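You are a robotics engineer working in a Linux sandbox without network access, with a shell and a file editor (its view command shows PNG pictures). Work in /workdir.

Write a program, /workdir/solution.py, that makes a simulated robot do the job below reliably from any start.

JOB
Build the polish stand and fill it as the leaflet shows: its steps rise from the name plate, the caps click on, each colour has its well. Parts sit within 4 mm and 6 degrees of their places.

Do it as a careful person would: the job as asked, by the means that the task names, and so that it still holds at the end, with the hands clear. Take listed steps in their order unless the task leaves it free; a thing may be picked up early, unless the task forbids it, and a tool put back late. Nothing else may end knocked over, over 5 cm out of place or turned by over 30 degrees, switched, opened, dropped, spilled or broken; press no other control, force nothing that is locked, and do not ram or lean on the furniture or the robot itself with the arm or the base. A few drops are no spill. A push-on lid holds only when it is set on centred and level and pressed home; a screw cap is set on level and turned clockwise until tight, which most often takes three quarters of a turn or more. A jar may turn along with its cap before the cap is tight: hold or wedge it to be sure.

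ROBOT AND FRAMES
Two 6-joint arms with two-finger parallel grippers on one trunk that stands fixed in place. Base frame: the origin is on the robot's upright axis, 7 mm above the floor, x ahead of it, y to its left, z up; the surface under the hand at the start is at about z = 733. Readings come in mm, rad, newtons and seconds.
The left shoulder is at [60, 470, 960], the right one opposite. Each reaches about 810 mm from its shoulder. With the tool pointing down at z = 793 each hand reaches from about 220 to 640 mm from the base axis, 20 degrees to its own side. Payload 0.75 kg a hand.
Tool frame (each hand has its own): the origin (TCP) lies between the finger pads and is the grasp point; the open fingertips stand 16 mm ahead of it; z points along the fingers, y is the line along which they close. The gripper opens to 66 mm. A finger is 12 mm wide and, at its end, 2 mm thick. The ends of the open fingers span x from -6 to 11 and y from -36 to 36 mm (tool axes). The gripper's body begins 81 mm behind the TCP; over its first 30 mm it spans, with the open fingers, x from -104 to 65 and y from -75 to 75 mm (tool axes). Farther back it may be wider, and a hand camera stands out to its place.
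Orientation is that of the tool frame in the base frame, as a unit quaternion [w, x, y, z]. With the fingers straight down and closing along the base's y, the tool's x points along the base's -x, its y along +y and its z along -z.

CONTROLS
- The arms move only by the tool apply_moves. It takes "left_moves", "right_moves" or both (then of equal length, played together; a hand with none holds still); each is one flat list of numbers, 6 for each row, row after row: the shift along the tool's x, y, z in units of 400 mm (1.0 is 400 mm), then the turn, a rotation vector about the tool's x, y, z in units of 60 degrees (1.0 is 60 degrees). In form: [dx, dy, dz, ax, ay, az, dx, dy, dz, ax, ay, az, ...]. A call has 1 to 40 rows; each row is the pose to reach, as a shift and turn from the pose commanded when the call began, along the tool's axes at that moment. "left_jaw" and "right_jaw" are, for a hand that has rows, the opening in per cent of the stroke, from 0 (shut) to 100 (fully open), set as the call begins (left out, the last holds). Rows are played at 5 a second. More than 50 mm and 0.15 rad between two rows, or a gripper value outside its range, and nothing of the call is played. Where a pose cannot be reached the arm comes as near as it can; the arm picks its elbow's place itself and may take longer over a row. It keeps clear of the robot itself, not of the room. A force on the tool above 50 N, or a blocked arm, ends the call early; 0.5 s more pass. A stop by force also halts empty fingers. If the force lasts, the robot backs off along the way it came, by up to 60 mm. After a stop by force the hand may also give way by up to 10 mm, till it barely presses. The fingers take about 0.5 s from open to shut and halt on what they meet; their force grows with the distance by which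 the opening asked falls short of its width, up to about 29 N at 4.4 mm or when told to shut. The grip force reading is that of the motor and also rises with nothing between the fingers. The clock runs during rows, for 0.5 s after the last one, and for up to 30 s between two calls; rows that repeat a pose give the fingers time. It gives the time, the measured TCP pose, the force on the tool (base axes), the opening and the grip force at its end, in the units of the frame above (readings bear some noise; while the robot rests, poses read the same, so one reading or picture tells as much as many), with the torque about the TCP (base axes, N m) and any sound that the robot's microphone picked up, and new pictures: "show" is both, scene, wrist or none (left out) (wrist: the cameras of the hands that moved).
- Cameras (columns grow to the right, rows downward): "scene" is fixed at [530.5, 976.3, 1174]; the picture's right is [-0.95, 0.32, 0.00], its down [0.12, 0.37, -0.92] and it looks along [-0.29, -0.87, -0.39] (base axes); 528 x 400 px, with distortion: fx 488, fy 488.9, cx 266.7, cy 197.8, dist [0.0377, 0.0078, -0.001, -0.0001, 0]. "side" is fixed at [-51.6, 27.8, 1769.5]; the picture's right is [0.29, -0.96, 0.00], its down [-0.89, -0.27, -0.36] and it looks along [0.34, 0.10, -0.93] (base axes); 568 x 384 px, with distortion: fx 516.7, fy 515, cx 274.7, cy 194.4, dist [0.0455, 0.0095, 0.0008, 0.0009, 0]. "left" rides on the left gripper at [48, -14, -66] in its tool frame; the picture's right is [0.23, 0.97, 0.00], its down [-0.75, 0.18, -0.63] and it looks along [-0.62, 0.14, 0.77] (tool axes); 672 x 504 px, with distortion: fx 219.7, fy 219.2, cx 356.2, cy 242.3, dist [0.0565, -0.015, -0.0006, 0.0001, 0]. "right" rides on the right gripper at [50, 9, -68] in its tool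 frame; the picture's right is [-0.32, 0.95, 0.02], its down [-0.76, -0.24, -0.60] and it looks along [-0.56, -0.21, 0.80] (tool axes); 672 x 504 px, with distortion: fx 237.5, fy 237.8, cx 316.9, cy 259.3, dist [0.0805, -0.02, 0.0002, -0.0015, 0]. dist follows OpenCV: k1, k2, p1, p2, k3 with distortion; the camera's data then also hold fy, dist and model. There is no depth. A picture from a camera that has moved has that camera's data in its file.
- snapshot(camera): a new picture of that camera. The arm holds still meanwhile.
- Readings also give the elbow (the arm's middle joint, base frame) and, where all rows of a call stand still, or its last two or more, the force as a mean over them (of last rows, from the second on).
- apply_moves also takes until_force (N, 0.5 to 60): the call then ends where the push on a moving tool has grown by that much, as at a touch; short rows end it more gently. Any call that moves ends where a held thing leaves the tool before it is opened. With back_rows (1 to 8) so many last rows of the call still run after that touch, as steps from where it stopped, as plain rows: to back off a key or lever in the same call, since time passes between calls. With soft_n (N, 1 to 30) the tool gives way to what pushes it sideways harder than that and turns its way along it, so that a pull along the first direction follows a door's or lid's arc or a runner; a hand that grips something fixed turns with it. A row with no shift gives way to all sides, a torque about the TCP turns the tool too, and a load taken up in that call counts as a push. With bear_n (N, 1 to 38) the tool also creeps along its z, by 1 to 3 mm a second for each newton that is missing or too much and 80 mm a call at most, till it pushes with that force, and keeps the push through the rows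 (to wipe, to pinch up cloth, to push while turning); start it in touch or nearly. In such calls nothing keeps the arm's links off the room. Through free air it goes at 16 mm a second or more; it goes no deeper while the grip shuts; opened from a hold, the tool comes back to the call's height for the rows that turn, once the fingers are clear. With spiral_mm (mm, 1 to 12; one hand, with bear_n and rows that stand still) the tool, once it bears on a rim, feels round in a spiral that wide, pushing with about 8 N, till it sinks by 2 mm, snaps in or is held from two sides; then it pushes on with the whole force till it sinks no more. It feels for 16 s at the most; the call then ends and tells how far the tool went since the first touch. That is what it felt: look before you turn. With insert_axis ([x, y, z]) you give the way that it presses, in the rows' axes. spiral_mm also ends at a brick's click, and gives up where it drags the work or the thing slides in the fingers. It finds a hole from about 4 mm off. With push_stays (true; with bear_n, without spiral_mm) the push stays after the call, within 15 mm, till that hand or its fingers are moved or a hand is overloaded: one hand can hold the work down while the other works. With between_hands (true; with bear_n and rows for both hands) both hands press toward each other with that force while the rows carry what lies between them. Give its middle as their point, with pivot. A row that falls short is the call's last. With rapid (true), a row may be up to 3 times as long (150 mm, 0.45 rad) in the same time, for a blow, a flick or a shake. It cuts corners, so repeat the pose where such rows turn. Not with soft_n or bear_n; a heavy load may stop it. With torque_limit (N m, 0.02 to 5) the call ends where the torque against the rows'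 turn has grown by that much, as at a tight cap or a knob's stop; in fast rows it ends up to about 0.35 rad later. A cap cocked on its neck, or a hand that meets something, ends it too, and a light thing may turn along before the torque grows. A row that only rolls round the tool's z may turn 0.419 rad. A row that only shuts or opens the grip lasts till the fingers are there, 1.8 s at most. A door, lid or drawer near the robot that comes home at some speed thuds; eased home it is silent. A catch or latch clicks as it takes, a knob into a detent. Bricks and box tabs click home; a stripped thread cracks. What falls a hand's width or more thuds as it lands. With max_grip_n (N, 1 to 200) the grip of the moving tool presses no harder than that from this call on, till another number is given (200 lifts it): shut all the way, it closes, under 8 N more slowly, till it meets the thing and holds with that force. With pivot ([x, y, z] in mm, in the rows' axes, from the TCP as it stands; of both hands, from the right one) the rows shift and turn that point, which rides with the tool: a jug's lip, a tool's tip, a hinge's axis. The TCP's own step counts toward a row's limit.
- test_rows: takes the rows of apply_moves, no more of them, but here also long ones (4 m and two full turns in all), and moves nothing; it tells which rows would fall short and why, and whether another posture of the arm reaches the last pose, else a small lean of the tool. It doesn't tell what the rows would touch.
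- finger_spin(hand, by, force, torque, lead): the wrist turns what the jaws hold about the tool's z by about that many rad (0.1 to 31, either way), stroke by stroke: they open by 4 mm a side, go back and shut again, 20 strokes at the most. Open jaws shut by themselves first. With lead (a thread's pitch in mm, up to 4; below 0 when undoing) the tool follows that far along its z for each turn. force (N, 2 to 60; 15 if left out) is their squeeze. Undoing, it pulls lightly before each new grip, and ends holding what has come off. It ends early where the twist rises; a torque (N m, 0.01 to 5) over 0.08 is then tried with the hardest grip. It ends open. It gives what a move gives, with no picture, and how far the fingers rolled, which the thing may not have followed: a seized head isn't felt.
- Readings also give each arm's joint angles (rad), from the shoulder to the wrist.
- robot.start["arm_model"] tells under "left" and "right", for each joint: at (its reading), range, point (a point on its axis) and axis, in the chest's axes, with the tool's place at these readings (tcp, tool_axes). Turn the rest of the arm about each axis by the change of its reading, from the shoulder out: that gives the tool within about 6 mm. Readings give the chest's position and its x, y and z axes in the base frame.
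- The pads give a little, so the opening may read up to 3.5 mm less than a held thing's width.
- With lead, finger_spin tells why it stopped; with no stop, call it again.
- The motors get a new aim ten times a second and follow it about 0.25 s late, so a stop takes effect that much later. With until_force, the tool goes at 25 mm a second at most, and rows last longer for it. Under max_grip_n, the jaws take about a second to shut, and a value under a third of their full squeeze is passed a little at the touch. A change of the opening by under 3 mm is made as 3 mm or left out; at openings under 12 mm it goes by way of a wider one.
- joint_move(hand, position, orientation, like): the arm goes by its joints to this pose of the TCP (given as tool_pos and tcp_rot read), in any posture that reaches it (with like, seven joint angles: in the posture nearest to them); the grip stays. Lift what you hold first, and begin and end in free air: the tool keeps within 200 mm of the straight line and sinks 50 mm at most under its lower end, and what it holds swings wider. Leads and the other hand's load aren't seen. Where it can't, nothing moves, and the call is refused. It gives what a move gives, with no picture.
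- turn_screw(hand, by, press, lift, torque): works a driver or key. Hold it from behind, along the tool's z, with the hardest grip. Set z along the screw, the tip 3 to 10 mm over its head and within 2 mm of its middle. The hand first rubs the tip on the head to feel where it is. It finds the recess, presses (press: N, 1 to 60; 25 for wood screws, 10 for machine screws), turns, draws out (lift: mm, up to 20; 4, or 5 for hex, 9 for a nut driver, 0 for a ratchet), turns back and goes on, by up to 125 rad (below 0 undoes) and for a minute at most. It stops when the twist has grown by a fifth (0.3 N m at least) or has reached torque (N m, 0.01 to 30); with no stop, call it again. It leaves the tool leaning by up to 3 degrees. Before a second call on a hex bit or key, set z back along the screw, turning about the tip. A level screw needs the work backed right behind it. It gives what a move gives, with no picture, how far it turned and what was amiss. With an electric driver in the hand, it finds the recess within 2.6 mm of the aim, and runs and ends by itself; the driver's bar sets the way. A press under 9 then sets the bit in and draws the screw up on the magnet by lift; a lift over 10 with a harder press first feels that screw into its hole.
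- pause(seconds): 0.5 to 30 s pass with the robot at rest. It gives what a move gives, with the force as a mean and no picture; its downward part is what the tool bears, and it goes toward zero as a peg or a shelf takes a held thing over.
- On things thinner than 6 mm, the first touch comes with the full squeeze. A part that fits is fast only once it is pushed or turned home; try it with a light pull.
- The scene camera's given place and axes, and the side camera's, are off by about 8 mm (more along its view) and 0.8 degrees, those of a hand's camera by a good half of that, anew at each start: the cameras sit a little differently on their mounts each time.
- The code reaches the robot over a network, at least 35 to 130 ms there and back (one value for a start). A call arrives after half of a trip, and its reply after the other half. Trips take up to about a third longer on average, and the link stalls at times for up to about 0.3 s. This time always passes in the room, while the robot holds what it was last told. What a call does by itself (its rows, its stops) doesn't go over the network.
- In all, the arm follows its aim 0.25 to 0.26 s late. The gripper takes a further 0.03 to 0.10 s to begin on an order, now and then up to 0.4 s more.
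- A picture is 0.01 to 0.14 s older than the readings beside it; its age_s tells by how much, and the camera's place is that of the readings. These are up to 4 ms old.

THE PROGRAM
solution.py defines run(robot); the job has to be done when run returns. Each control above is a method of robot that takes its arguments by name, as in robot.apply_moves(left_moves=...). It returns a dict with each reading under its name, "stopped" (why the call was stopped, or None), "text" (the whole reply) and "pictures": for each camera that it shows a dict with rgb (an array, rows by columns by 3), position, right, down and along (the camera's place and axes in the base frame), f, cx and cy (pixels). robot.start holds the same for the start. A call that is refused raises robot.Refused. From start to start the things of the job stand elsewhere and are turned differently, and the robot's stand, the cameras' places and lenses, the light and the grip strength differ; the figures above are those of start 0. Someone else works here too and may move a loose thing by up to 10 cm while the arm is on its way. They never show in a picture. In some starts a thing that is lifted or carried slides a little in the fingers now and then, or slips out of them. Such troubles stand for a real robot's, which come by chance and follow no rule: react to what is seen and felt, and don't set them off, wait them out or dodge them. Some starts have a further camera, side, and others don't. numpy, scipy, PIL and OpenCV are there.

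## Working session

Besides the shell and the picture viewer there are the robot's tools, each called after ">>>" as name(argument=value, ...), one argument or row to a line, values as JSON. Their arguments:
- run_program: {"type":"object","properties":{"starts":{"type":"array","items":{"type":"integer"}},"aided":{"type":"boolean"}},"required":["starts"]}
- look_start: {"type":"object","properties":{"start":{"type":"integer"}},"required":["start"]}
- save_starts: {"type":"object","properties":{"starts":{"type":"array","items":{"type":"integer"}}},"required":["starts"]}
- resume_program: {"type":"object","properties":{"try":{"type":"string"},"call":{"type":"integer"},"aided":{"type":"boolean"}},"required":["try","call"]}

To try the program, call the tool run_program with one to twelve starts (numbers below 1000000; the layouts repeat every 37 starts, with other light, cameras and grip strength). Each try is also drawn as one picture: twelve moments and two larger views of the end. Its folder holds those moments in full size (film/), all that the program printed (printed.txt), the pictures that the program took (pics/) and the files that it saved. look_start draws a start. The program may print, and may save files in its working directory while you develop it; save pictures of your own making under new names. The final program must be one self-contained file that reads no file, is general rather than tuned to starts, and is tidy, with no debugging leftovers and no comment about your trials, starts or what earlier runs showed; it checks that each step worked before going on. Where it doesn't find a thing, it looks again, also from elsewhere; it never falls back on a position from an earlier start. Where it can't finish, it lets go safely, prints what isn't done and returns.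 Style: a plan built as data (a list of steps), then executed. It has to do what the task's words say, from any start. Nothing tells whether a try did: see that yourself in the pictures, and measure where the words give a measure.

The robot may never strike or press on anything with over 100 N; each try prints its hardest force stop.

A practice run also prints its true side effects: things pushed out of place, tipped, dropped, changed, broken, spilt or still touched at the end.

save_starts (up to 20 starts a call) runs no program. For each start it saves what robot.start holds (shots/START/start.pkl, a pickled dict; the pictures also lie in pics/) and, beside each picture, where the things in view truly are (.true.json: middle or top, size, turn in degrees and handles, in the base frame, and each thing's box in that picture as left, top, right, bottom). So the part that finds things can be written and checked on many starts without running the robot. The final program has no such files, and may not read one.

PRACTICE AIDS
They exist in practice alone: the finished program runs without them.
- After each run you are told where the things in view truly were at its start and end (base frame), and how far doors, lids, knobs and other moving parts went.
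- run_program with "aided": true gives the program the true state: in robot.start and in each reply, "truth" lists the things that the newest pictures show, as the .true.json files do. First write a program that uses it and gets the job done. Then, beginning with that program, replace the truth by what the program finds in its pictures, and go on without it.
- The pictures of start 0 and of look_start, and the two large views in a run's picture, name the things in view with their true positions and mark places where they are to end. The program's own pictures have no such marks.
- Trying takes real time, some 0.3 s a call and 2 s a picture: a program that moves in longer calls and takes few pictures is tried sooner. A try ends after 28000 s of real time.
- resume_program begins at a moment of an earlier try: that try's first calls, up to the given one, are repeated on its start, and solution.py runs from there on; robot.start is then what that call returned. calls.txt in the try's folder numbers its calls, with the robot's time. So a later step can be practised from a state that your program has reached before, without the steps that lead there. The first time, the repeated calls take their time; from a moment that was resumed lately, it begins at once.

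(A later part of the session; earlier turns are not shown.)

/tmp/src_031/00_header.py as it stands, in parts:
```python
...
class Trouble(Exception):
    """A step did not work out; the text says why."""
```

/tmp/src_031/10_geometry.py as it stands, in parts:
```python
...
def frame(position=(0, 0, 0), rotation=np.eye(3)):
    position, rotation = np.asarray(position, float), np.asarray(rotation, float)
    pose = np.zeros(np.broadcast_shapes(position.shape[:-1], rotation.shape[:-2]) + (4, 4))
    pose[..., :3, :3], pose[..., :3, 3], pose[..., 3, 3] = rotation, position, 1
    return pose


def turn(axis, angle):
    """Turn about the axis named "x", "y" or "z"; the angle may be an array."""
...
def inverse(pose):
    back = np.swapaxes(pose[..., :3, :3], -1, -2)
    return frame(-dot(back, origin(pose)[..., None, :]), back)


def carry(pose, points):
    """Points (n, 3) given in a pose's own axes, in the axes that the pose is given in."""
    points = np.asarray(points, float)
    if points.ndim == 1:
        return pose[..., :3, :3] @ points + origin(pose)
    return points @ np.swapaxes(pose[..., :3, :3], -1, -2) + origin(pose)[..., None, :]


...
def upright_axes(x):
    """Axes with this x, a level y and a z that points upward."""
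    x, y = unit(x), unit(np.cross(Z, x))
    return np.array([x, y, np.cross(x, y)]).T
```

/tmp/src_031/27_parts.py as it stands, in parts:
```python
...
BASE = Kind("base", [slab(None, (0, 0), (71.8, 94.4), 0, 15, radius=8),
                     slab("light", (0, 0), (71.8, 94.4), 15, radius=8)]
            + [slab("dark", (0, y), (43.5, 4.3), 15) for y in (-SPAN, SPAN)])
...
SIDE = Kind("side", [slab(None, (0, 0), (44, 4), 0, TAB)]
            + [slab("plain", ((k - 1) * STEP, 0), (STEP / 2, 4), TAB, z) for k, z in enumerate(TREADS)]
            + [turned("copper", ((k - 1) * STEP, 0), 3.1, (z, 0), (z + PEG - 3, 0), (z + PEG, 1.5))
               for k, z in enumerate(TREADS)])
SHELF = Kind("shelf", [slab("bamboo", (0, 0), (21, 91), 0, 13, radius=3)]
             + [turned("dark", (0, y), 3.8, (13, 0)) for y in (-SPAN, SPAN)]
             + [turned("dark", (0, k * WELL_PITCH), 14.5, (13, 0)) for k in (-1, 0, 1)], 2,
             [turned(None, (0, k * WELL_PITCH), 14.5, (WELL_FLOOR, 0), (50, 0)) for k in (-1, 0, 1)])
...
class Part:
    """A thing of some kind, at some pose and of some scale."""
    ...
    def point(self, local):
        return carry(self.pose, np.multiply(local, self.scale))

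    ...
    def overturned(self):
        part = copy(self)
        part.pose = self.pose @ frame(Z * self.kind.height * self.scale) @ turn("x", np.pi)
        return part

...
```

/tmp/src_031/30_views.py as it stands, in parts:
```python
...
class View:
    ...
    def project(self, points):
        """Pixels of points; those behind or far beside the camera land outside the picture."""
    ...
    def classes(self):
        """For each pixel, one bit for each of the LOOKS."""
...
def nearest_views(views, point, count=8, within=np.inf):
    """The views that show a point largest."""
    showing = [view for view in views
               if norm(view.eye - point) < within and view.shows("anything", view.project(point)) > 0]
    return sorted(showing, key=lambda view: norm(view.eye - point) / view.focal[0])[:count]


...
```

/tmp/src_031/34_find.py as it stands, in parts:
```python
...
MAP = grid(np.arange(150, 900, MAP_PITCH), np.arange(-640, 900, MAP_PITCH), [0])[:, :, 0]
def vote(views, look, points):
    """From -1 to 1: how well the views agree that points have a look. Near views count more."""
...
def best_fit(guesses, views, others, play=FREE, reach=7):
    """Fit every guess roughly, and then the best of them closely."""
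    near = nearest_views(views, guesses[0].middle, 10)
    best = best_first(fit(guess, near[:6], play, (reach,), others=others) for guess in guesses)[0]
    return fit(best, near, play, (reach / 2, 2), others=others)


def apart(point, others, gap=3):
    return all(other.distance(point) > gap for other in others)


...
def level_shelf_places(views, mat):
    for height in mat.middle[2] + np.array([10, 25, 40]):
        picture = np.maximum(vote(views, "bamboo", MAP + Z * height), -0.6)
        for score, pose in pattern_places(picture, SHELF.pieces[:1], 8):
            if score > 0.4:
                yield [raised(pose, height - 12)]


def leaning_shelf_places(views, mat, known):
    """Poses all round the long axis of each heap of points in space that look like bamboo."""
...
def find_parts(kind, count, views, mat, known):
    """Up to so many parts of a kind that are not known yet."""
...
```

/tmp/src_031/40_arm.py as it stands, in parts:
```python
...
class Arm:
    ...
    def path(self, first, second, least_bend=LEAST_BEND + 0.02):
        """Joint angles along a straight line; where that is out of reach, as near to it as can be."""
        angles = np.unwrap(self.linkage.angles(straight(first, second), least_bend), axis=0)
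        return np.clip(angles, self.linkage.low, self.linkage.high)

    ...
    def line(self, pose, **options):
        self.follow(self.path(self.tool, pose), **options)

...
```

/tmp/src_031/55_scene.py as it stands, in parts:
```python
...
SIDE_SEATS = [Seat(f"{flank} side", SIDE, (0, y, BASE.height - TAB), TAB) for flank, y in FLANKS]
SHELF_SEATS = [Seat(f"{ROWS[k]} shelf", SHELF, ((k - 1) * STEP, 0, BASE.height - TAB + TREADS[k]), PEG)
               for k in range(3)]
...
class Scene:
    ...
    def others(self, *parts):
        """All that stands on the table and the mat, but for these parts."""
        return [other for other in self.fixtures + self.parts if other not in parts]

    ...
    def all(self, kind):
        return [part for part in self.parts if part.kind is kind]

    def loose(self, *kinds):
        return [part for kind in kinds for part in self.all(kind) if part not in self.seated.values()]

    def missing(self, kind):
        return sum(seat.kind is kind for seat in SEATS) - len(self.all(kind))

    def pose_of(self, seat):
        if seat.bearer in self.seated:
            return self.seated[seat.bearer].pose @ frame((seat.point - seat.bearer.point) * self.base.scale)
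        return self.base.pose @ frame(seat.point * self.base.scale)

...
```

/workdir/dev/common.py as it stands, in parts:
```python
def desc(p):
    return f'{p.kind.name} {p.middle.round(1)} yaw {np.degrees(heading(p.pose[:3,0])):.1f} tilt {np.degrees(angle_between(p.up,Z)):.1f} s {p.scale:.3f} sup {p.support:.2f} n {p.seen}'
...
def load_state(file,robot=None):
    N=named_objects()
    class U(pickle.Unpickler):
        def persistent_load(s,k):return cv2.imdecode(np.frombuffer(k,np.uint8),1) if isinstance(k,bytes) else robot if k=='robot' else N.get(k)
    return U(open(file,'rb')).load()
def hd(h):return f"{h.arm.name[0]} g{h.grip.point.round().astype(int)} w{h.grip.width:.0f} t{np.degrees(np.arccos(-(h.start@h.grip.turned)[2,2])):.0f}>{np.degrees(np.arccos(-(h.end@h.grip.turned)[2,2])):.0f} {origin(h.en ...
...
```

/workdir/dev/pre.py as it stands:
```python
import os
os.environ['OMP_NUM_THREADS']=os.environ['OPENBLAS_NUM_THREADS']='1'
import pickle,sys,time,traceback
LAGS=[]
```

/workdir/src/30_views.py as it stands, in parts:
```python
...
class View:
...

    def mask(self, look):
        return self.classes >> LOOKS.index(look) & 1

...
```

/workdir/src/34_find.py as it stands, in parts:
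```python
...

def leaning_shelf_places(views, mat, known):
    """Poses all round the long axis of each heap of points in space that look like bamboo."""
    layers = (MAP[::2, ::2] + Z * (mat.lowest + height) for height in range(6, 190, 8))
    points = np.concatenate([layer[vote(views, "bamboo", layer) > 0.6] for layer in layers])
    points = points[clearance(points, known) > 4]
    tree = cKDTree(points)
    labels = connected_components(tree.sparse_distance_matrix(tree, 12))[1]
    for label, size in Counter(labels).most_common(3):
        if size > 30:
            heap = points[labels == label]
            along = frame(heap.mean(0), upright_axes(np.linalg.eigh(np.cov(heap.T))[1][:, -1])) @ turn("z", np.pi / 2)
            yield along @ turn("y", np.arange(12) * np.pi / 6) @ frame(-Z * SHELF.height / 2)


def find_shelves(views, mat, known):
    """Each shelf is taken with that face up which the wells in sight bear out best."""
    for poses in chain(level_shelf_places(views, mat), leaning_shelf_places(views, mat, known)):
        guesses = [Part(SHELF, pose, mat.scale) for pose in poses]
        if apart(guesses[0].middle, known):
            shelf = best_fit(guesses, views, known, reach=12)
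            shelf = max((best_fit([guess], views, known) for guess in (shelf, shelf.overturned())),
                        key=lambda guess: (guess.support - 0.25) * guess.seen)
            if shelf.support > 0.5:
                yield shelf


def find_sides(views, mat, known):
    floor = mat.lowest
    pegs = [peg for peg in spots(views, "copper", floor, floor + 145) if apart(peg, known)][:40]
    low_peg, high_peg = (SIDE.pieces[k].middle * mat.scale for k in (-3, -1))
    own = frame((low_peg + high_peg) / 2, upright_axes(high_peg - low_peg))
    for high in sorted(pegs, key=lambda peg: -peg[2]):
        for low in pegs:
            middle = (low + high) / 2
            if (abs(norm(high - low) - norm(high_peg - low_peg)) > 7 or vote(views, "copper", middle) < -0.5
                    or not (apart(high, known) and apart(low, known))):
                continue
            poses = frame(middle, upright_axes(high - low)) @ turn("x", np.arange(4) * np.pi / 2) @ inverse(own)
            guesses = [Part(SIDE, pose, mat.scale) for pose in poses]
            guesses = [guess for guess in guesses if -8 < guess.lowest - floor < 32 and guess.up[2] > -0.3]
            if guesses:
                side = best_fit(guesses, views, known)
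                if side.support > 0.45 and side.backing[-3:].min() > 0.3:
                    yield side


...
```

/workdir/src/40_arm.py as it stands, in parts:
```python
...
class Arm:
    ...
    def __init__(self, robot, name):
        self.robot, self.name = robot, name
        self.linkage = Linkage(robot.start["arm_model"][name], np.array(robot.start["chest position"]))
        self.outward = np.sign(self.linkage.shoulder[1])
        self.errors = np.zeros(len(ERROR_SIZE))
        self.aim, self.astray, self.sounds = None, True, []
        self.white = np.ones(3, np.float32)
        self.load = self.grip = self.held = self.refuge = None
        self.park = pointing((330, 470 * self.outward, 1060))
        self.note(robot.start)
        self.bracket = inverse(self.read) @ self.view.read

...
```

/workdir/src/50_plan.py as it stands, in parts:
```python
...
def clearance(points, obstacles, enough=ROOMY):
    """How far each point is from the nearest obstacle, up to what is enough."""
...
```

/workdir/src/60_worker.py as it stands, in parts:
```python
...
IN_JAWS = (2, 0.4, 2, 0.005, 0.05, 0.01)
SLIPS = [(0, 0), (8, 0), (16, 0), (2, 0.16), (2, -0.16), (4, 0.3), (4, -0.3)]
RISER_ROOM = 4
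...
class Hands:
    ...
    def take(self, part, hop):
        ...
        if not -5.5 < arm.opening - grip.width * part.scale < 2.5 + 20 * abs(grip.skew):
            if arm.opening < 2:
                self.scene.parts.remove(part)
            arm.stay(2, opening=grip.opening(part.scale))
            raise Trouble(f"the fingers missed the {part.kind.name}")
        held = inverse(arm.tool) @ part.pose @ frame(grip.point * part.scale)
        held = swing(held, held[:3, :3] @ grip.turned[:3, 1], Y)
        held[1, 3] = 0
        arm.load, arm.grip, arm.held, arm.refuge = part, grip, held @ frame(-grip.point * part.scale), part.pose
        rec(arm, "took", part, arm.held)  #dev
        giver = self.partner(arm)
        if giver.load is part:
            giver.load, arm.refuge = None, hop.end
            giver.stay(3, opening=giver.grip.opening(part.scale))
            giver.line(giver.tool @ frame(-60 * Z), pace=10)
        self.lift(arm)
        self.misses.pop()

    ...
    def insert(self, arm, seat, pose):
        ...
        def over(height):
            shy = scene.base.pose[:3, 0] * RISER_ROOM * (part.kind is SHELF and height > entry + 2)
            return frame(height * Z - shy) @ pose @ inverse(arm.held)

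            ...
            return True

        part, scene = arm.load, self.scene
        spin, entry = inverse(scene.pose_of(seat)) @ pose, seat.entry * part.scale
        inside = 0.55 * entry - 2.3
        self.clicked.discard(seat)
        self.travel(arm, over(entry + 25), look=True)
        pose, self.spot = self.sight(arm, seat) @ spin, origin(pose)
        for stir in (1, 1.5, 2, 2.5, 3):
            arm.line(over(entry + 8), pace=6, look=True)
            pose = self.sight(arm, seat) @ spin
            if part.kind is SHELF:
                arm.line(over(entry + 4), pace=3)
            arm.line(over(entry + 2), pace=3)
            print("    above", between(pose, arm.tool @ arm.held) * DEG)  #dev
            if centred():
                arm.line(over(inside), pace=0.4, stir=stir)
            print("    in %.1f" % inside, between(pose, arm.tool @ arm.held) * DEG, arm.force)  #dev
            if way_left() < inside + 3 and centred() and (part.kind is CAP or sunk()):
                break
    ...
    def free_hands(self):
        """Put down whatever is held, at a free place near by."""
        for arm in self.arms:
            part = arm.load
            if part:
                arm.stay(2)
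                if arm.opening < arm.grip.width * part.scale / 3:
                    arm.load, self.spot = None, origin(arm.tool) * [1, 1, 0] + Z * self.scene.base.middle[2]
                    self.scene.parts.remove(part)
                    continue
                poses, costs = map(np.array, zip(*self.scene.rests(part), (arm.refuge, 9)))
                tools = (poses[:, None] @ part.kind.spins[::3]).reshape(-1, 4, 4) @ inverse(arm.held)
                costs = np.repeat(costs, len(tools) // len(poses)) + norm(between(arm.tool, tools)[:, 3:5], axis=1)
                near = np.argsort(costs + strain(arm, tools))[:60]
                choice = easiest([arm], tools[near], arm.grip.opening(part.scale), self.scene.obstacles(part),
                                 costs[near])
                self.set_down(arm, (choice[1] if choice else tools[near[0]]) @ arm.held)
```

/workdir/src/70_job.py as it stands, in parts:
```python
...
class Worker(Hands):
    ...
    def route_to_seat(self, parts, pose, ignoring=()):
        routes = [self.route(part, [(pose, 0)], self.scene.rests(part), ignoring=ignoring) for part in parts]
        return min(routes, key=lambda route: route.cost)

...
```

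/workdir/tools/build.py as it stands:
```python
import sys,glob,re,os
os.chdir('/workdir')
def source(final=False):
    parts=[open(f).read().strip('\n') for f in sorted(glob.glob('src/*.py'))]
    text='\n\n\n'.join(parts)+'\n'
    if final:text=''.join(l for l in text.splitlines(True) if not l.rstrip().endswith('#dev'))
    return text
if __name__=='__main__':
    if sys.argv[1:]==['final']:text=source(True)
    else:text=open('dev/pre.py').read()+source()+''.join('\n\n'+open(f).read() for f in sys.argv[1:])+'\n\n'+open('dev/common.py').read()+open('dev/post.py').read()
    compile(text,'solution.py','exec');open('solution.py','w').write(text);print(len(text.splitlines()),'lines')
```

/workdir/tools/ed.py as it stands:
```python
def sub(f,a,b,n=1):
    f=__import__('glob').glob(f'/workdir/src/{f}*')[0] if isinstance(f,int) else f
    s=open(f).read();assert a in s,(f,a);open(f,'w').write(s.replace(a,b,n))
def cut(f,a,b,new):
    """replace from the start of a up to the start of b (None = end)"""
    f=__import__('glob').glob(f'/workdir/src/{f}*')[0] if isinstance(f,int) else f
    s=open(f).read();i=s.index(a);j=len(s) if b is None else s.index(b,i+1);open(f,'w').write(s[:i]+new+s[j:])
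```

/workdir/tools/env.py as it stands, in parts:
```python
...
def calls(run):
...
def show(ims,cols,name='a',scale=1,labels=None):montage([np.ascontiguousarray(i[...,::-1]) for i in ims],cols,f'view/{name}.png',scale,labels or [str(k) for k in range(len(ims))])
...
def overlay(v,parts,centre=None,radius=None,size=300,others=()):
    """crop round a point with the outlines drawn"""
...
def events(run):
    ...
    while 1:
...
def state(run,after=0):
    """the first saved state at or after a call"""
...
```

```bash
cd /workdir && cat dev/common.py | head -60; ./py - <<'E'
from env import *
from collections import defaultdict
D=defaultdict(list);empt=[]
for d in sorted(glob.glob('runs/03[12]_*')):
    run=os.path.basename(d);C=calls(run);E=events(run)
    print(E[0][:3] if run.endswith('501') else '',end='')
    for e in E:
        pass
    break
print(type(E[0]),[type(x) for x in E[0]] if not isinstance(E[0],dict) else E[0].keys())
E
```

```text
def desc(p):
    return f'{p.kind.name} {p.middle.round(1)} yaw {np.degrees(heading(p.pose[:3,0])):.1f} tilt {np.degrees(angle_between(p.up,Z)):.1f} s {p.scale:.3f} sup {p.support:.2f} n {p.seen}'
DEG=np.array([1,1,1,57.3,57.3,57.3])
def named_objects():
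    G=globals();N={k:v for k,v in G.items() if isinstance(v,Kind) or(isinstance(v,type) and v.__module__==Kind.__module__ and k[0].isupper())}
    N.update({'step:'+s.name:s for s in PLAN});N.update({'seat:'+s.name:s for s in SEATS})
    N.update({f'grip:{k.name}:{i}':g for k in GRIPS for i,g in enumerate(GRIPS[k])});return N
def dump_state(obj,file):
    names={id(v):k for k,v in named_objects().items()}
    class P(pickle.Pickler):
        def persistent_id(s,o):
            if type(o).__name__ in('Recorder','Fake'):return 'robot'
            if isinstance(o,np.ndarray) and o.dtype==np.uint8 and o.ndim==3 and o.shape[2]==3:return cv2.imencode('.png',o)[1].tobytes()
            return names.get(id(o))
    try:
        with open(file,'wb') as f:P(f).dump(obj)
    except Exception as e:print('DUMP FAILED',e)
def load_state(file,robot=None):
    N=named_objects()
    class U(pickle.Unpickler):
        def persistent_load(s,k):return cv2.imdecode(np.frombuffer(k,np.uint8),1) if isinstance(k,bytes) else robot if k=='robot' else N.get(k)
    return U(open(file,'rb')).load()
def hd(h):return f"{h.arm.name[0]} g{h.grip.point.round().astype(int)} w{h.grip.width:.0f} t{np.degrees(np.arccos(-(h.start@h.grip.turned)[2,2])):.0f}>{np.degrees(np.arccos(-(h.end@h.grip.turned)[2,2])):.0f} {origin(h.end).round().astype(int)}{'' if h.end[2,2]>.9 else 'L'}"
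def rec(arm,what,part,pose):
    with open('events.pkl','ab') as f:pickle.dump((arm.robot.n,arm.name,what,part.kind.name,part.scale,part.pose,pose,part.support,part.seen),f)
<class 'tuple'> [<class 'int'>, <class 'str'>, <class 'str'>, <class 'str'>, <class 'numpy.float64'>, <class 'numpy.ndarray'>, <class 'numpy.ndarray'>, <class 'numpy.float32'>, <class 'int'>]
```

```bash
cd /workdir && ./py - <<'E'
from env import *
from collections import defaultdict
D=defaultdict(list);empt=[]
for d in sorted(glob.glob('runs/03[12]_*')+glob.glob('runs/02[34]_*')):
    run=os.path.basename(d)
    try:C=calls(run);E=events(run)
    except Exception as e:continue
    took={}
    for n,arm,what,kind,*_ in E:
        if what=='took':took[arm]=(n,C[n][2][arm+'_opening'])
        if what=='load' and arm in took:
            n0,o=took.pop(arm);dlt=C[n][2][arm+'_opening']-o;D[kind].append(dlt)
            if abs(dlt)>0.8:print(run,kind,n0,n,o,round(dlt,1))
    for f,kw,r in C:
        for a in('left','right'):
            if kw.get(a+'_jaw')==0 and r[a+'_opening']<3:empt.append(r[a+'_opening'])
for k in D:print(k,len(D[k]),np.quantile(D[k],[0,.01,.1,.5,.9,.99,1]))
print(np.quantile(empt,[0,.1,.5,.9,.99,1]))
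E
```

```text
024_start111 shelf 62 64 15.0 -3.1
032_start528 side 220 224 6.6 -3.0
bottle 482 [-0.8 -0.4  0.   0.   0.   0.   0.2]
side 108 [-3.   -0.4  -0.03  0.    0.    0.    0.  ]
shelf 137 [-3.1 -0.4  0.   0.   0.   0.   0. ]
cap 262 [-0.2  0.   0.   0.   0.   0.   0.2]
[0. 0. 0. 0. 0. 0.]
```

```bash
cd /workdir && cat tools/ed.py && ./py - <<'E'
from ed import *
sub(60,"SLIPS = [(0, 0), (8, 0), (16, 0), (2, 0.16)","SLIPS = [(0, 0), (8, 0), (16, 0), (25, 0), (2, 0.16)")
sub(60,"if arm.opening < arm.grip.width * part.scale / 3:","if arm.opening < 1.2:")
sub(60,"""        arm.load, arm.grip, arm.held, arm.refuge = part, grip, held @ frame(-grip.point * part.scale), part.pose
""","""        arm.load, arm.grip, arm.bite, arm.refuge = part, grip, arm.opening, part.pose
        arm.held = held @ frame(-grip.point * part.scale)
""")
sub(40,"self.load = self.grip = self.held = self.refuge = None","self.load = self.grip = self.bite = self.held = self.refuge = None")
sub(60,"""        for stir in (1, 1.5, 2, 2.5, 3):
            arm.line(over(entry + 8)""","""        for stir in (1, 1.5, 2, 2.5, 3):
            if arm.opening < arm.bite - 1.5:
                raise Trouble(f"the {part.kind.name} has slid in the fingers")
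            arm.line(over(entry + 8)""")
sub(34,"np.arange(4) * np.pi / 2) @ inverse(own)","np.arange(12) * np.pi / 6) @ inverse(own)")
E
./py - <<'E'
from env import *
w=load_state(state('032_start528',283));sc=w.scene;views=w.last_views
print([desc(p) for p in sc.all(SIDE)])
for p in sc.loose(SIDE):sc.parts.remove(p)
t=time.time();F=find_parts(SIDE,sc.missing(SIDE),views,sc.mat,sc.others());print(time.time()-t,[desc(p) for p in F])
sc.parts+=F
seat=[s for s in SIDE_SEATS if s not in sc.seated][0]
r=w.route_to_seat(F,sc.pose_of(seat));print(r.cost,[hd(h) for h in r.hops])
C=calls('032_start528')
for t in C[283][2]['truth']:
    if 'side' in t['name']:print(t)
show([overlay(v,F) for v in nearest_views(views,F[0].middle,4)],4)
E
```

```text
def sub(f,a,b,n=1):
    f=__import__('glob').glob(f'/workdir/src/{f}*')[0] if isinstance(f,int) else f
    s=open(f).read();assert a in s,(f,a);open(f,'w').write(s.replace(a,b,n))
def cut(f,a,b,new):
    """replace from the start of a up to the start of b (None = end)"""
    f=__import__('glob').glob(f'/workdir/src/{f}*')[0] if isinstance(f,int) else f
    s=open(f).read();i=s.index(a);j=len(s) if b is None else s.index(b,i+1);open(f,'w').write(s[:i]+new+s[j:])
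['side [490.  -66.2 805.9] yaw -6.1 tilt 0.1 s 0.982 sup 0.64 n 845']
0.6474125385284424 ['side [502.6  61.7 809.9] yaw -6.4 tilt 26.2 s 0.982 sup 0.52 n 1060']
2.231291918675753 ['l g[ 8  0 48] w8 t39>29 [506  84 754]']
{'name': 'stepped side', 'centre': [503.0, 61.0, 811.0], 'size': [7.0, 129.0, 105.0], 'yaw': -96.0, 'tilt': 27, 'foot_top_z': [762.0, 860.0]}
{'name': 'stepped side', 'centre': [491.0, -66.0, 807.0], 'size': [7.0, 129.0, 105.0], 'yaw': -96.0, 'tilt': 0, 'foot_top_z': [755.0, 860.0]}
```

```bash
cd /workdir && grep -n "TROUBLE\|STOCK\|HOP" runs/032_start501/out.txt | sed -n 1,40p | cut -c1-200; ./py - <<'E'
from env import *
C=calls('032_start501')
for n in (171,211,254):
    w=load_state(state('032_start501',n));sc=w.scene;views=w.last_views
    print(n,len(views),[desc(p) for p in sc.all(SHELF)])
    print([t for t in C[n][2].get('truth',[]) if 'shelf' in t['name']])
    for p in sc.loose(SHELF):sc.parts.remove(p)
    known=sc.others();mat=sc.mat
    layers = (MAP[::2, ::2] + Z * (mat.lowest + height) for height in range(6, 190, 8))
    points = np.concatenate([layer[vote(views, "bamboo", layer) > 0.6] for layer in layers])
    points = points[clearance(points, known) > 4]
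    print(len(points),points.min(0),points.max(0))
E
```

```text
6:44 STOCK 36 [0, 0, 0, 0]
8:44 HOP cap [551.7  71.7 746.8] yaw -0.5 tilt 0.1 s 0.970 sup 0.85 n 121 1.7 l g[1 0 6] w15 t30>30 [424 345 751]
17:60 HOP side [419.8 210.0 801.6] yaw 179.6 tilt 0.1 s 0.970 sup 0.69 n 808 1.2 l g[ 8  0 48] w8 t15>15 [434  19 753]
32:77 HOP side [426.2 271.0 802.7] yaw -178.2 tilt 0.2 s 0.970 sup 0.68 n 990 1.0 l g[ 8  0 48] w8 t0>0 [428 169 754]
47:93 HOP shelf [307.3 109.3 756.3] yaw 10.5 tilt 0.2 s 0.970 sup 0.80 n 1185 1.0 l g[0 0 6] w42 t0>0 [386  96 782]
61:108 HOP shelf [318.0 457.6 753.4] yaw -29.2 tilt 3.5 s 0.970 sup 0.78 n 1017 1.1 l g[0 0 6] w42 t18>15 [429  96 810]
75:123 HOP shelf [ 322.1 -120.1  755.6] yaw 5.2 tilt 0.1 s 0.970 sup 0.87 n 1250 1.6 l g[ 0 25  6] w42 t15>15 [470  99 837]
80:130 TROUBLE  fit the top shelf: the left arm stopped in row 9 (left hand): the held thing left the tool; the commanded pose is now the measured one
89:171 STOCK 34 [0, 1, 0, 0]
91:171 TROUBLE  fit the top shelf: it is not to be found
102:211 STOCK 35 [0, 1, 0, 0]
104:211 TROUBLE  fit the top shelf: it is not to be found
114:254 STOCK 37 [0, 0, 0, 0]
116:254 TROUBLE  fit the top shelf: there is no way to get it there
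124:294 STOCK 36 [0, 1, 0, 1]
126:294 TROUBLE  fit the top shelf: it is not to be found
134:334 STOCK 36 [0, 1, 0, 1]
136:334 TROUBLE  fit the top shelf: it is not to be found
143:373 STOCK 35 [0, 1, 0, 1]
145:373 TROUBLE  fit the top shelf: it is not to be found
152:412 STOCK 35 [0, 1, 0, 1]
154:412 TROUBLE  fit the top shelf: it is not to be found
161:452 STOCK 36 [0, 1, 0, 1]
163:452 TROUBLE  fit the top shelf: it is not to be found
170:492 STOCK 36 [0, 1, 0, 2]
171 34 ['shelf [385.7  95.2 788.5] yaw 2.3 tilt 0.2 s 0.970 sup 0.80 n 1185', 'shelf [428.4  97.4 816.4] yaw 2.3 tilt 0.2 s 0.970 sup 0.78 n 1017']
[{'name': 'bamboo shelf', 'centre': [430.0, 95.0, 814.0], 'size': [176.0, 41.0, 13.0], 'yaw': -88.0, 'tilt': 0, 'foot_top_z': [808.0, 821.0]}, {'name': 'bamboo shelf', 'centre': [387.0, 93.0, 786.0], 'size': [176.0, 41.0, 13.0], 'yaw': -88.0, 'tilt': 0, 'foot_top_z': [780.0, 793.0]}, {'name': 'bamboo shelf', 'centre': [417.0, 22.0, 830.0], 'size': [176.0, 41.0, 13.0], 'yaw': 77.0, 'tilt': 18, 'foot_top_z': [812.0, 848.0]}]
2061 [ 150. -640.  745.] [894. 896. 921.]
211 35 ['shelf [385.8  95.2 788.1] yaw 2.4 tilt 0.3 s 0.970 sup 0.80 n 1185', 'shelf [428.4  97.5 816.3] yaw 2.3 tilt 0.4 s 0.970 sup 0.78 n 1017']
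[{'name': 'bamboo shelf', 'centre': [430.0, 95.0, 814.0], 'size': [176.0, 41.0, 13.0], 'yaw': -88.0, 'tilt': 0, 'foot_top_z': [808.0, 821.0]}, {'name': 'bamboo shelf', 'centre': [387.0, 93.0, 786.0], 'size': [176.0, 41.0, 13.0], 'yaw': -88.0, 'tilt': 0, 'foot_top_z': [780.0, 793.0]}, {'name': 'bamboo shelf', 'centre': [417.0, 22.0, 830.0], 'size': [176.0, 41.0, 13.0], 'yaw': 77.0, 'tilt': 18, 'foot_top_z': [812.0, 848.0]}]
1937 [ 190. -600.  745.] [862. 896. 921.]
254 37 ['shelf [385.7  95.1 788.4] yaw 2.4 tilt 0.3 s 0.970 sup 0.80 n 1185', 'shelf [428.3  97.3 816.4] yaw 2.3 tilt 0.4 s 0.970 sup 0.78 n 1017', 'shelf [411.4  99.  770.9] yaw -164.8 tilt 117.3 s 0.970 sup 0.57 n 170']
[{'name': 'bamboo shelf', 'centre': [430.0, 95.0, 814.0], 'size': [176.0, 41.0, 13.0], 'yaw': -88.0, 'tilt': 0, 'foot_top_z': [808.0, 821.0]}, {'name': 'bamboo shelf', 'centre': [387.0, 93.0, 786.0], 'size': [176.0, 41.0, 13.0], 'yaw': -88.0, 'tilt': 0, 'foot_top_z': [780.0, 793.0]}, {'name': 'bamboo shelf', 'centre': [417.0, 22.0, 830.0], 'size': [176.0, 41.0, 13.0], 'yaw': 77.0, 'tilt': 18, 'foot_top_z': [812.0, 848.0]}]
1821 [ 198. -600.  745.] [814. 896. 921.]
```

```bash
cd /workdir && cat > tools/t_lean.py <<'E'
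from env import *
def blanked(view,parts):
    view=copy(view);view.classes=view.classes.copy()
    for part in parts:
        hull=cv2.convexHull(view.project(part.point(part.kind.box)).astype(np.int32))
        cv2.fillConvexPoly(view.classes,hull,0);cv2.polylines(view.classes,[hull],True,0,5)
    return view
for n in (171,211,254,294):
    w=load_state(state('032_start501',n));sc=w.scene;views=w.last_views
    for p in sc.loose(SHELF):sc.parts.remove(p)
    known=sc.others();mat=sc.mat
    bv=[blanked(v,[p for p in known if p.kind is SHELF]) for v in views]
    layers = (MAP[::2, ::2] + Z * (mat.lowest + height) for height in range(6, 190, 8))
    points = np.concatenate([layer[vote(bv, "bamboo", layer) > 0.6] for layer in layers])
    points = points[clearance(points, known) > 4]
    tree = cKDTree(points)
    labels = connected_components(tree.sparse_distance_matrix(tree, 12))[1]
    for label, size in Counter(labels).most_common(6):
        heap=points[labels==label];ax=np.linalg.eigh(np.cov(heap.T))[1][:, -1];s=(heap-heap.mean(0))@ax
        print(n,size,heap.mean(0),ax,s.min(),s.max())
E
./py tools/t_lean.py
```

```text
171 358 [412.84   3.17 827.42] [0.18 0.96 0.23] -67.53411071958806 110.35258722474518
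171 172 [621.12 765.26 888.86] [-0.98  0.15 -0.13] -68.71227214903338 90.38916968081627
171 151 [528.28 859.39 875.65] [-0.68 -0.56  0.48] -82.69215297269625 114.12512360357141
171 137 [ 194.5  -605.55  899.45] [-0.54 -0.78 -0.32] -47.73390651760081 51.382157976727335
171 49 [ 233.76 -582.04  877.25] [0.14 0.39 0.91] -30.257662535873838 31.339678898204596
171 46 [629.13   3.13 798.92] [-0.09  0.99 -0.08] -37.237432109237254 38.35945580061265
211 401 [411.97   1.3  829.95] [0.19 0.96 0.19] -64.92521746376161 109.02661249130222
211 352 [649.2  792.95 892.  ] [-0.26 -0.93  0.24] -114.20713805737229 131.32773595303584
211 68 [625.53   4.47 799.83] [-0.14  0.91 -0.38] -39.78131049274001 45.81528978791637
211 28 [ 810.86 -177.43  872.43] [-0.79  0.56  0.24] -20.637099968024334 28.362068520037138
211 22 [ 222.   -580.73  807.91] [-0.63 -0.5  -0.6 ] -40.63140730556884 43.15908998040872
211 11 [438.   865.45 896.28] [-0.   -0.94 -0.35] -16.67837171143295 18.895622209143706
254 396 [413.07  -1.07 826.32] [0.19 0.96 0.23] -61.7522831296568 114.55658132128947
254 241 [512.29 859.78 886.18] [-0.42 -0.91  0.  ] -45.26173386594816 90.48533567415676
254 93 [577.44 764.22 894.16] [-0.88 -0.26  0.39] -78.26939312434584 68.22150025758036
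254 57 [628.46  -1.68 802.69] [-0.03 -0.98 -0.18] -42.415367777492676 33.19036413914384
254 15 [ 203.87 -547.73  917.27] [-0.46 -0.84 -0.3 ] -15.59083702646269 16.609058773564232
254 4 [426.  18. 745.] [0.26 0.97 0.  ] -10.691668228274795 6.825669633216115
294 269 [413.35   2.97 826.04] [-0.23 -0.95 -0.2 ] -108.32872213694287 67.4641381740452
294 176 [662.64 742.23 915.18] [-0.92 -0.37  0.1 ] -45.60607147392508 62.48658750158018
294 101 [ 337.41 -380.04  905.95] [-0.89 -0.4   0.2 ] -28.223961882747023 41.063607464718004
294 52 [628.15  -2.   799.16] [-0.17  0.94 -0.28] -34.200880196013806 38.74645954722664
294 11 [ 209.64 -607.27  822.09] [0.73 0.35 0.59] -17.380757775108894 17.980531630043213
294 7 [307.71 539.43 907.29] [-0.07  0.93 -0.35] -12.837312624334105 12.382642061869443
```

```bash
cd /workdir && ./py - <<'E'
from ed import *
sub(30,'''    def mask(self, look):
''','''    def without(self, parts):
        """The view with nothing to be seen where some parts are."""
        view = copy(self)
        view.classes = self.classes.copy()
        for part in parts:
            hull = cv2.convexHull(self.project(part.point(part.kind.box)).astype(np.int32))
            cv2.polylines(cv2.fillConvexPoly(view.classes, hull, 0), [hull], True, 0, 5)
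        return view

    def mask(self, look):
''')
cut(34,'def leaning_shelf_places','def find_sides','''def leaning_shelf_places(views, mat, known):
    """Poses along and all round the long axis of each heap of points in space that look like bamboo."""
    views = [view.without(part for part in known if part.kind is SHELF) for view in views]
    layers = (MAP[::2, ::2] + Z * (mat.lowest + height) for height in range(6, 190, 8))
    points = np.concatenate([layer[vote(views, "bamboo", layer) > 0.6] for layer in layers])
    points = points[clearance(points, known) > 4]
    tree = cKDTree(points)
    labels = connected_components(tree.sparse_distance_matrix(tree, 12))[1]
    for label, size in Counter(labels).most_common(5):
        if size > 30:
            heap = points[labels == label]
            axis = frame(heap.mean(0), upright_axes(np.linalg.eigh(np.cov(heap.T))[1][:, -1])) @ turn("z", np.pi / 2)
            along, half = carry(inverse(axis), heap)[:, 1], SHELF.pieces[0].half
            shifts = frame(np.outer(np.linspace(along.min() + half[1], along.max() - half[1], 3), Y))
            yield np.concatenate(axis @ shifts[:, None] @ turn("y", np.arange(12) * np.pi / 6) @ frame(-Z * half[2]))


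def find_shelves(views, mat, known):
    """Each shelf is taken with that face up which the wells in sight bear out best."""
    stand = [part for part in known if part.kind in (BASE, SIDE)]
    for poses in chain(level_shelf_places(views, mat), leaning_shelf_places(views, mat, known)):
        guesses = [Part(SHELF, pose, mat.scale) for pose in poses]
        guesses = [guess for guess in guesses if apart(guess.middle, known)]
        if guesses:
            shelf = best_fit(guesses, views, known, reach=12)
            shelf = max((best_fit([guess], views, known) for guess in (shelf, shelf.overturned())),
                        key=lambda guess: (guess.support - 0.25) * guess.seen)
            if shelf.support > 0.5 and clearance(shelf.point(SHELF.box), stand).min() > -3.5:
                yield shelf


''')
E
cat tools/t_shelf.py | head -30; cat tools/t_find.py | head -40; ./py - <<'E'
from env import *
for n in (171,211,254,294,334,373,412):
    w=load_state(state('032_start501',n));sc=w.scene;views=w.last_views
    for p in sc.loose(SHELF):sc.parts.remove(p)
    t=time.time();F=find_parts(SHELF,1,views,sc.mat,sc.others());print(n,'%.1f'%(time.time()-t),[desc(p) for p in F])
    if F and n<220:
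        sc.parts+=F;t=time.time();r=w.route_to_seat(F,sc.pose_of(SHELF_SEATS[2]));print(r.cost,[hd(h) for h in r.hops],time.time()-t)
E
```

```text
from env import *
ims=[]
for run in sys.argv[1:]:
    w,V,C=replay(run,state(run,0));views=[V[i] for i in sorted(V) if i<=44];sc=w.scene
    T=[t for t in C[0][2]['truth'] if 'shelf' in t['name']];t0=time.time();known=list(sc.fixtures);out=[]
    for s in find_shelves(views,sc.mat,known):
        if not apart(s.middle,known):continue
        t=min(T,key=lambda t:norm(t['centre']-s.middle));e=norm(t['centre']-s.middle);tilt=np.degrees(np.arccos(s.up[2]))
        if e>6 or abs(tilt-t['tilt'])>3 or s.support<.65 or tilt>30:out.append('e%.0f t%.0f/%d s%.2f n%d'%(e,tilt,t['tilt'],s.support,s.seen))
        else:out.append('ok')
        if well_seen(s):known.append(s)
    print(run,'; '.join(out),'%.0fs'%(time.time()-t0))
from data import *
import io,contextlib
which=sys.argv[1].split(',');SS=[int(x) for x in sys.argv[2:]] or STARTS
for s in SS:
    A,V,C=load(s);f=f'runs/011_start{s}/found.pkl'
    F=pickle.load(open(f,'rb')) if os.path.exists(f) else {}
    K={k.name:k for k in(BASE,SIDE,SHELF,CAP,BOTTLE,LEAFLET,BASIN)}
    def get(n):
        out=[]
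        for d in F.get(n,[]):p=Part(K[n],None);p.__dict__.update(d,kind=K[n]);out.append(p)
        return out
    def put(n,P):F[n]=[dict(p.__dict__,kind=None) for p in P];pickle.dump(F,open(f,'wb'))
    if 'base' not in F or 'base' in which:
        b=find_base(V)
        if b.pose[0,0]<0:b.pose=b.pose@turn('z',np.pi)
        put('base',[b])
    base=get('base')[0];mat=Part(MAT,base.pose,base.scale);rack=Part(RACK,base.pose,base.scale)
    if 'leaflet' in which:t=time.time();l=find_leaflet(calib(s,A,V),mat.lowest);print(s,desc(l),time.time()-t);put('leaflet',[l])
    if 'basin' in which:t=time.time();l=find_parts(BASIN,1,V,mat,[base]);print(s,[(desc(x),carry(inverse(base.pose),origin(x.pose))) for x in l],round(time.time()-t,1));put('basin',l)
    known=[base,rack]+get('leaflet')+get('basin')
    for n,fn in(('shelf',find_shelves),('bottle',find_bottles),('side',find_sides),('cap',find_caps)):
        if n in which:
            t=time.time();o=io.StringIO()
            with contextlib.redirect_stdout(o if len(SS)>2 else sys.stdout):P=find_parts(K[n],dict(shelf=3,bottle=9,side=2,cap=int(os.environ.get('NC',6)))[n],V,mat,known)
            put(n,P);T=[x for x in truth(s) if n in x['name']]
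            print(s,n,len(P),'of',len(T),'%.1fs'%(time.time()-t),'sup',np.array([p.support for p in P]),'err',np.array([min([norm(p.middle-x['centre']) for p in P]+[999]) for x in T]).round(1))
        known=known+get(n)
171 4.6 ['shelf [416.2  23.9 832.5] yaw 166.1 tilt 18.4 s 0.970 sup 0.75 n 1145']
1.2198773511350562 ['l g[0 0 6] w42 t18>0 [471  99 837]'] 0.16913771629333496
211 4.7 ['shelf [416.2  23.6 832.4] yaw 166.1 tilt 18.6 s 0.970 sup 0.77 n 1395']
1.2235147117505822 ['l g[0 0 6] w42 t19>0 [471  99 837]'] 0.16683650016784668
254 4.9 ['shelf [416.2  23.7 832.5] yaw 166.1 tilt 18.5 s 0.970 sup 0.78 n 1285']
294 4.9 ['shelf [416.2  23.8 832.2] yaw -13.9 tilt 18.6 s 0.970 sup 0.73 n 1395']
334 4.3 ['shelf [416.3  23.8 832.2] yaw 166.1 tilt 19.2 s 0.970 sup 0.71 n 1270']
373 4.6 ['shelf [416.2  23.7 832.1] yaw -13.9 tilt 18.5 s 0.970 sup 0.76 n 1331']
412 4.7 ['shelf [416.1  23.8 832.1] yaw -14.0 tilt 18.5 s 0.970 sup 0.74 n 1240']
```

```bash
cd /workdir && ./py tools/t_shelf.py $(ls runs | grep -E '^(031|032|024|023)_') 2>&1 | cut -c1-200
```

```text
023_start23 e6 t5/5 s0.77 n806; ok; ok 7s
023_start26 ok; ok; e7 t0/0 s0.85 n1246 9s
023_start28 ok; ok; ok 6s
023_start32 ok; e2 t1/0 s0.61 n1281; e1 t1/0 s0.64 n1279 8s
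023_start33 ok; ok; ok 6s
023_start34 ok; ok; ok 6s
023_start35 ok; ok; e10 t2/0 s0.80 n1109 7s
023_start36 e9 t0/0 s0.78 n1235; e8 t0/0 s0.83 n1305; e8 t1/0 s0.76 n1379 8s
023_start38 ok; ok; ok 7s
023_start43 e7 t1/0 s0.74 n1087; ok; ok 7s
023_start52 ok; ok; ok; e545 t90/0 s0.64 n43 7s
023_start59 ok; ok; ok 8s
024_start111 ok; ok; ok 6s
024_start113 ok; ok; ok 9s
024_start114 ok; ok; ok 7s
024_start116 ok; ok; e3 t180/180 s0.81 n586 8s
024_start41 ok; ok; ok 7s
024_start44 ok; ok; ok 8s
024_start47 ok; ok; ok 10s
024_start48 ok; ok; e6 t0/0 s0.79 n1294 8s
024_start53 ok; ok; ok 11s
024_start63 ok; ok; e6 t0/0 s0.82 n1151 5s
024_start70 ok; ok; ok 8s
024_start89 ok; ok; ok 8s
031_start116 ok; ok; e2 t180/180 s0.81 n586 9s
031_start227 ok; ok; e3 t124/124 s0.66 n563 9s
031_start301 ok; ok; e3 t179/180 s0.80 n564 8s
031_start42 ok; ok; e3 t120/120 s0.79 n562 9s
031_start44 ok; ok; ok 8s
031_start47 ok; ok; ok 8s
031_start79 ok; ok; e3 t136/136 s0.79 n540 9s
032_start44 ok; ok; ok 8s
032_start500 ok; ok; ok 7s
032_start501 ok; ok; ok 8s
032_start502 ok; ok; ok 9s
032_start503 ok; ok; ok 6s
032_start505 ok; ok; ok 7s
032_start506 ok; ok; ok 6s
032_start508 ok; ok; ok 8s
032_start510 ok; ok; ok 8s
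032_start511 ok; e6 t23/23 s0.86 n1070; ok 8s
032_start523 ok; ok; ok 9s
032_start528 ok; ok; ok 8s
```

```bash
cd /workdir && python tools/build.py && cp -r src /tmp/src_033
```

```text
2295 lines
```

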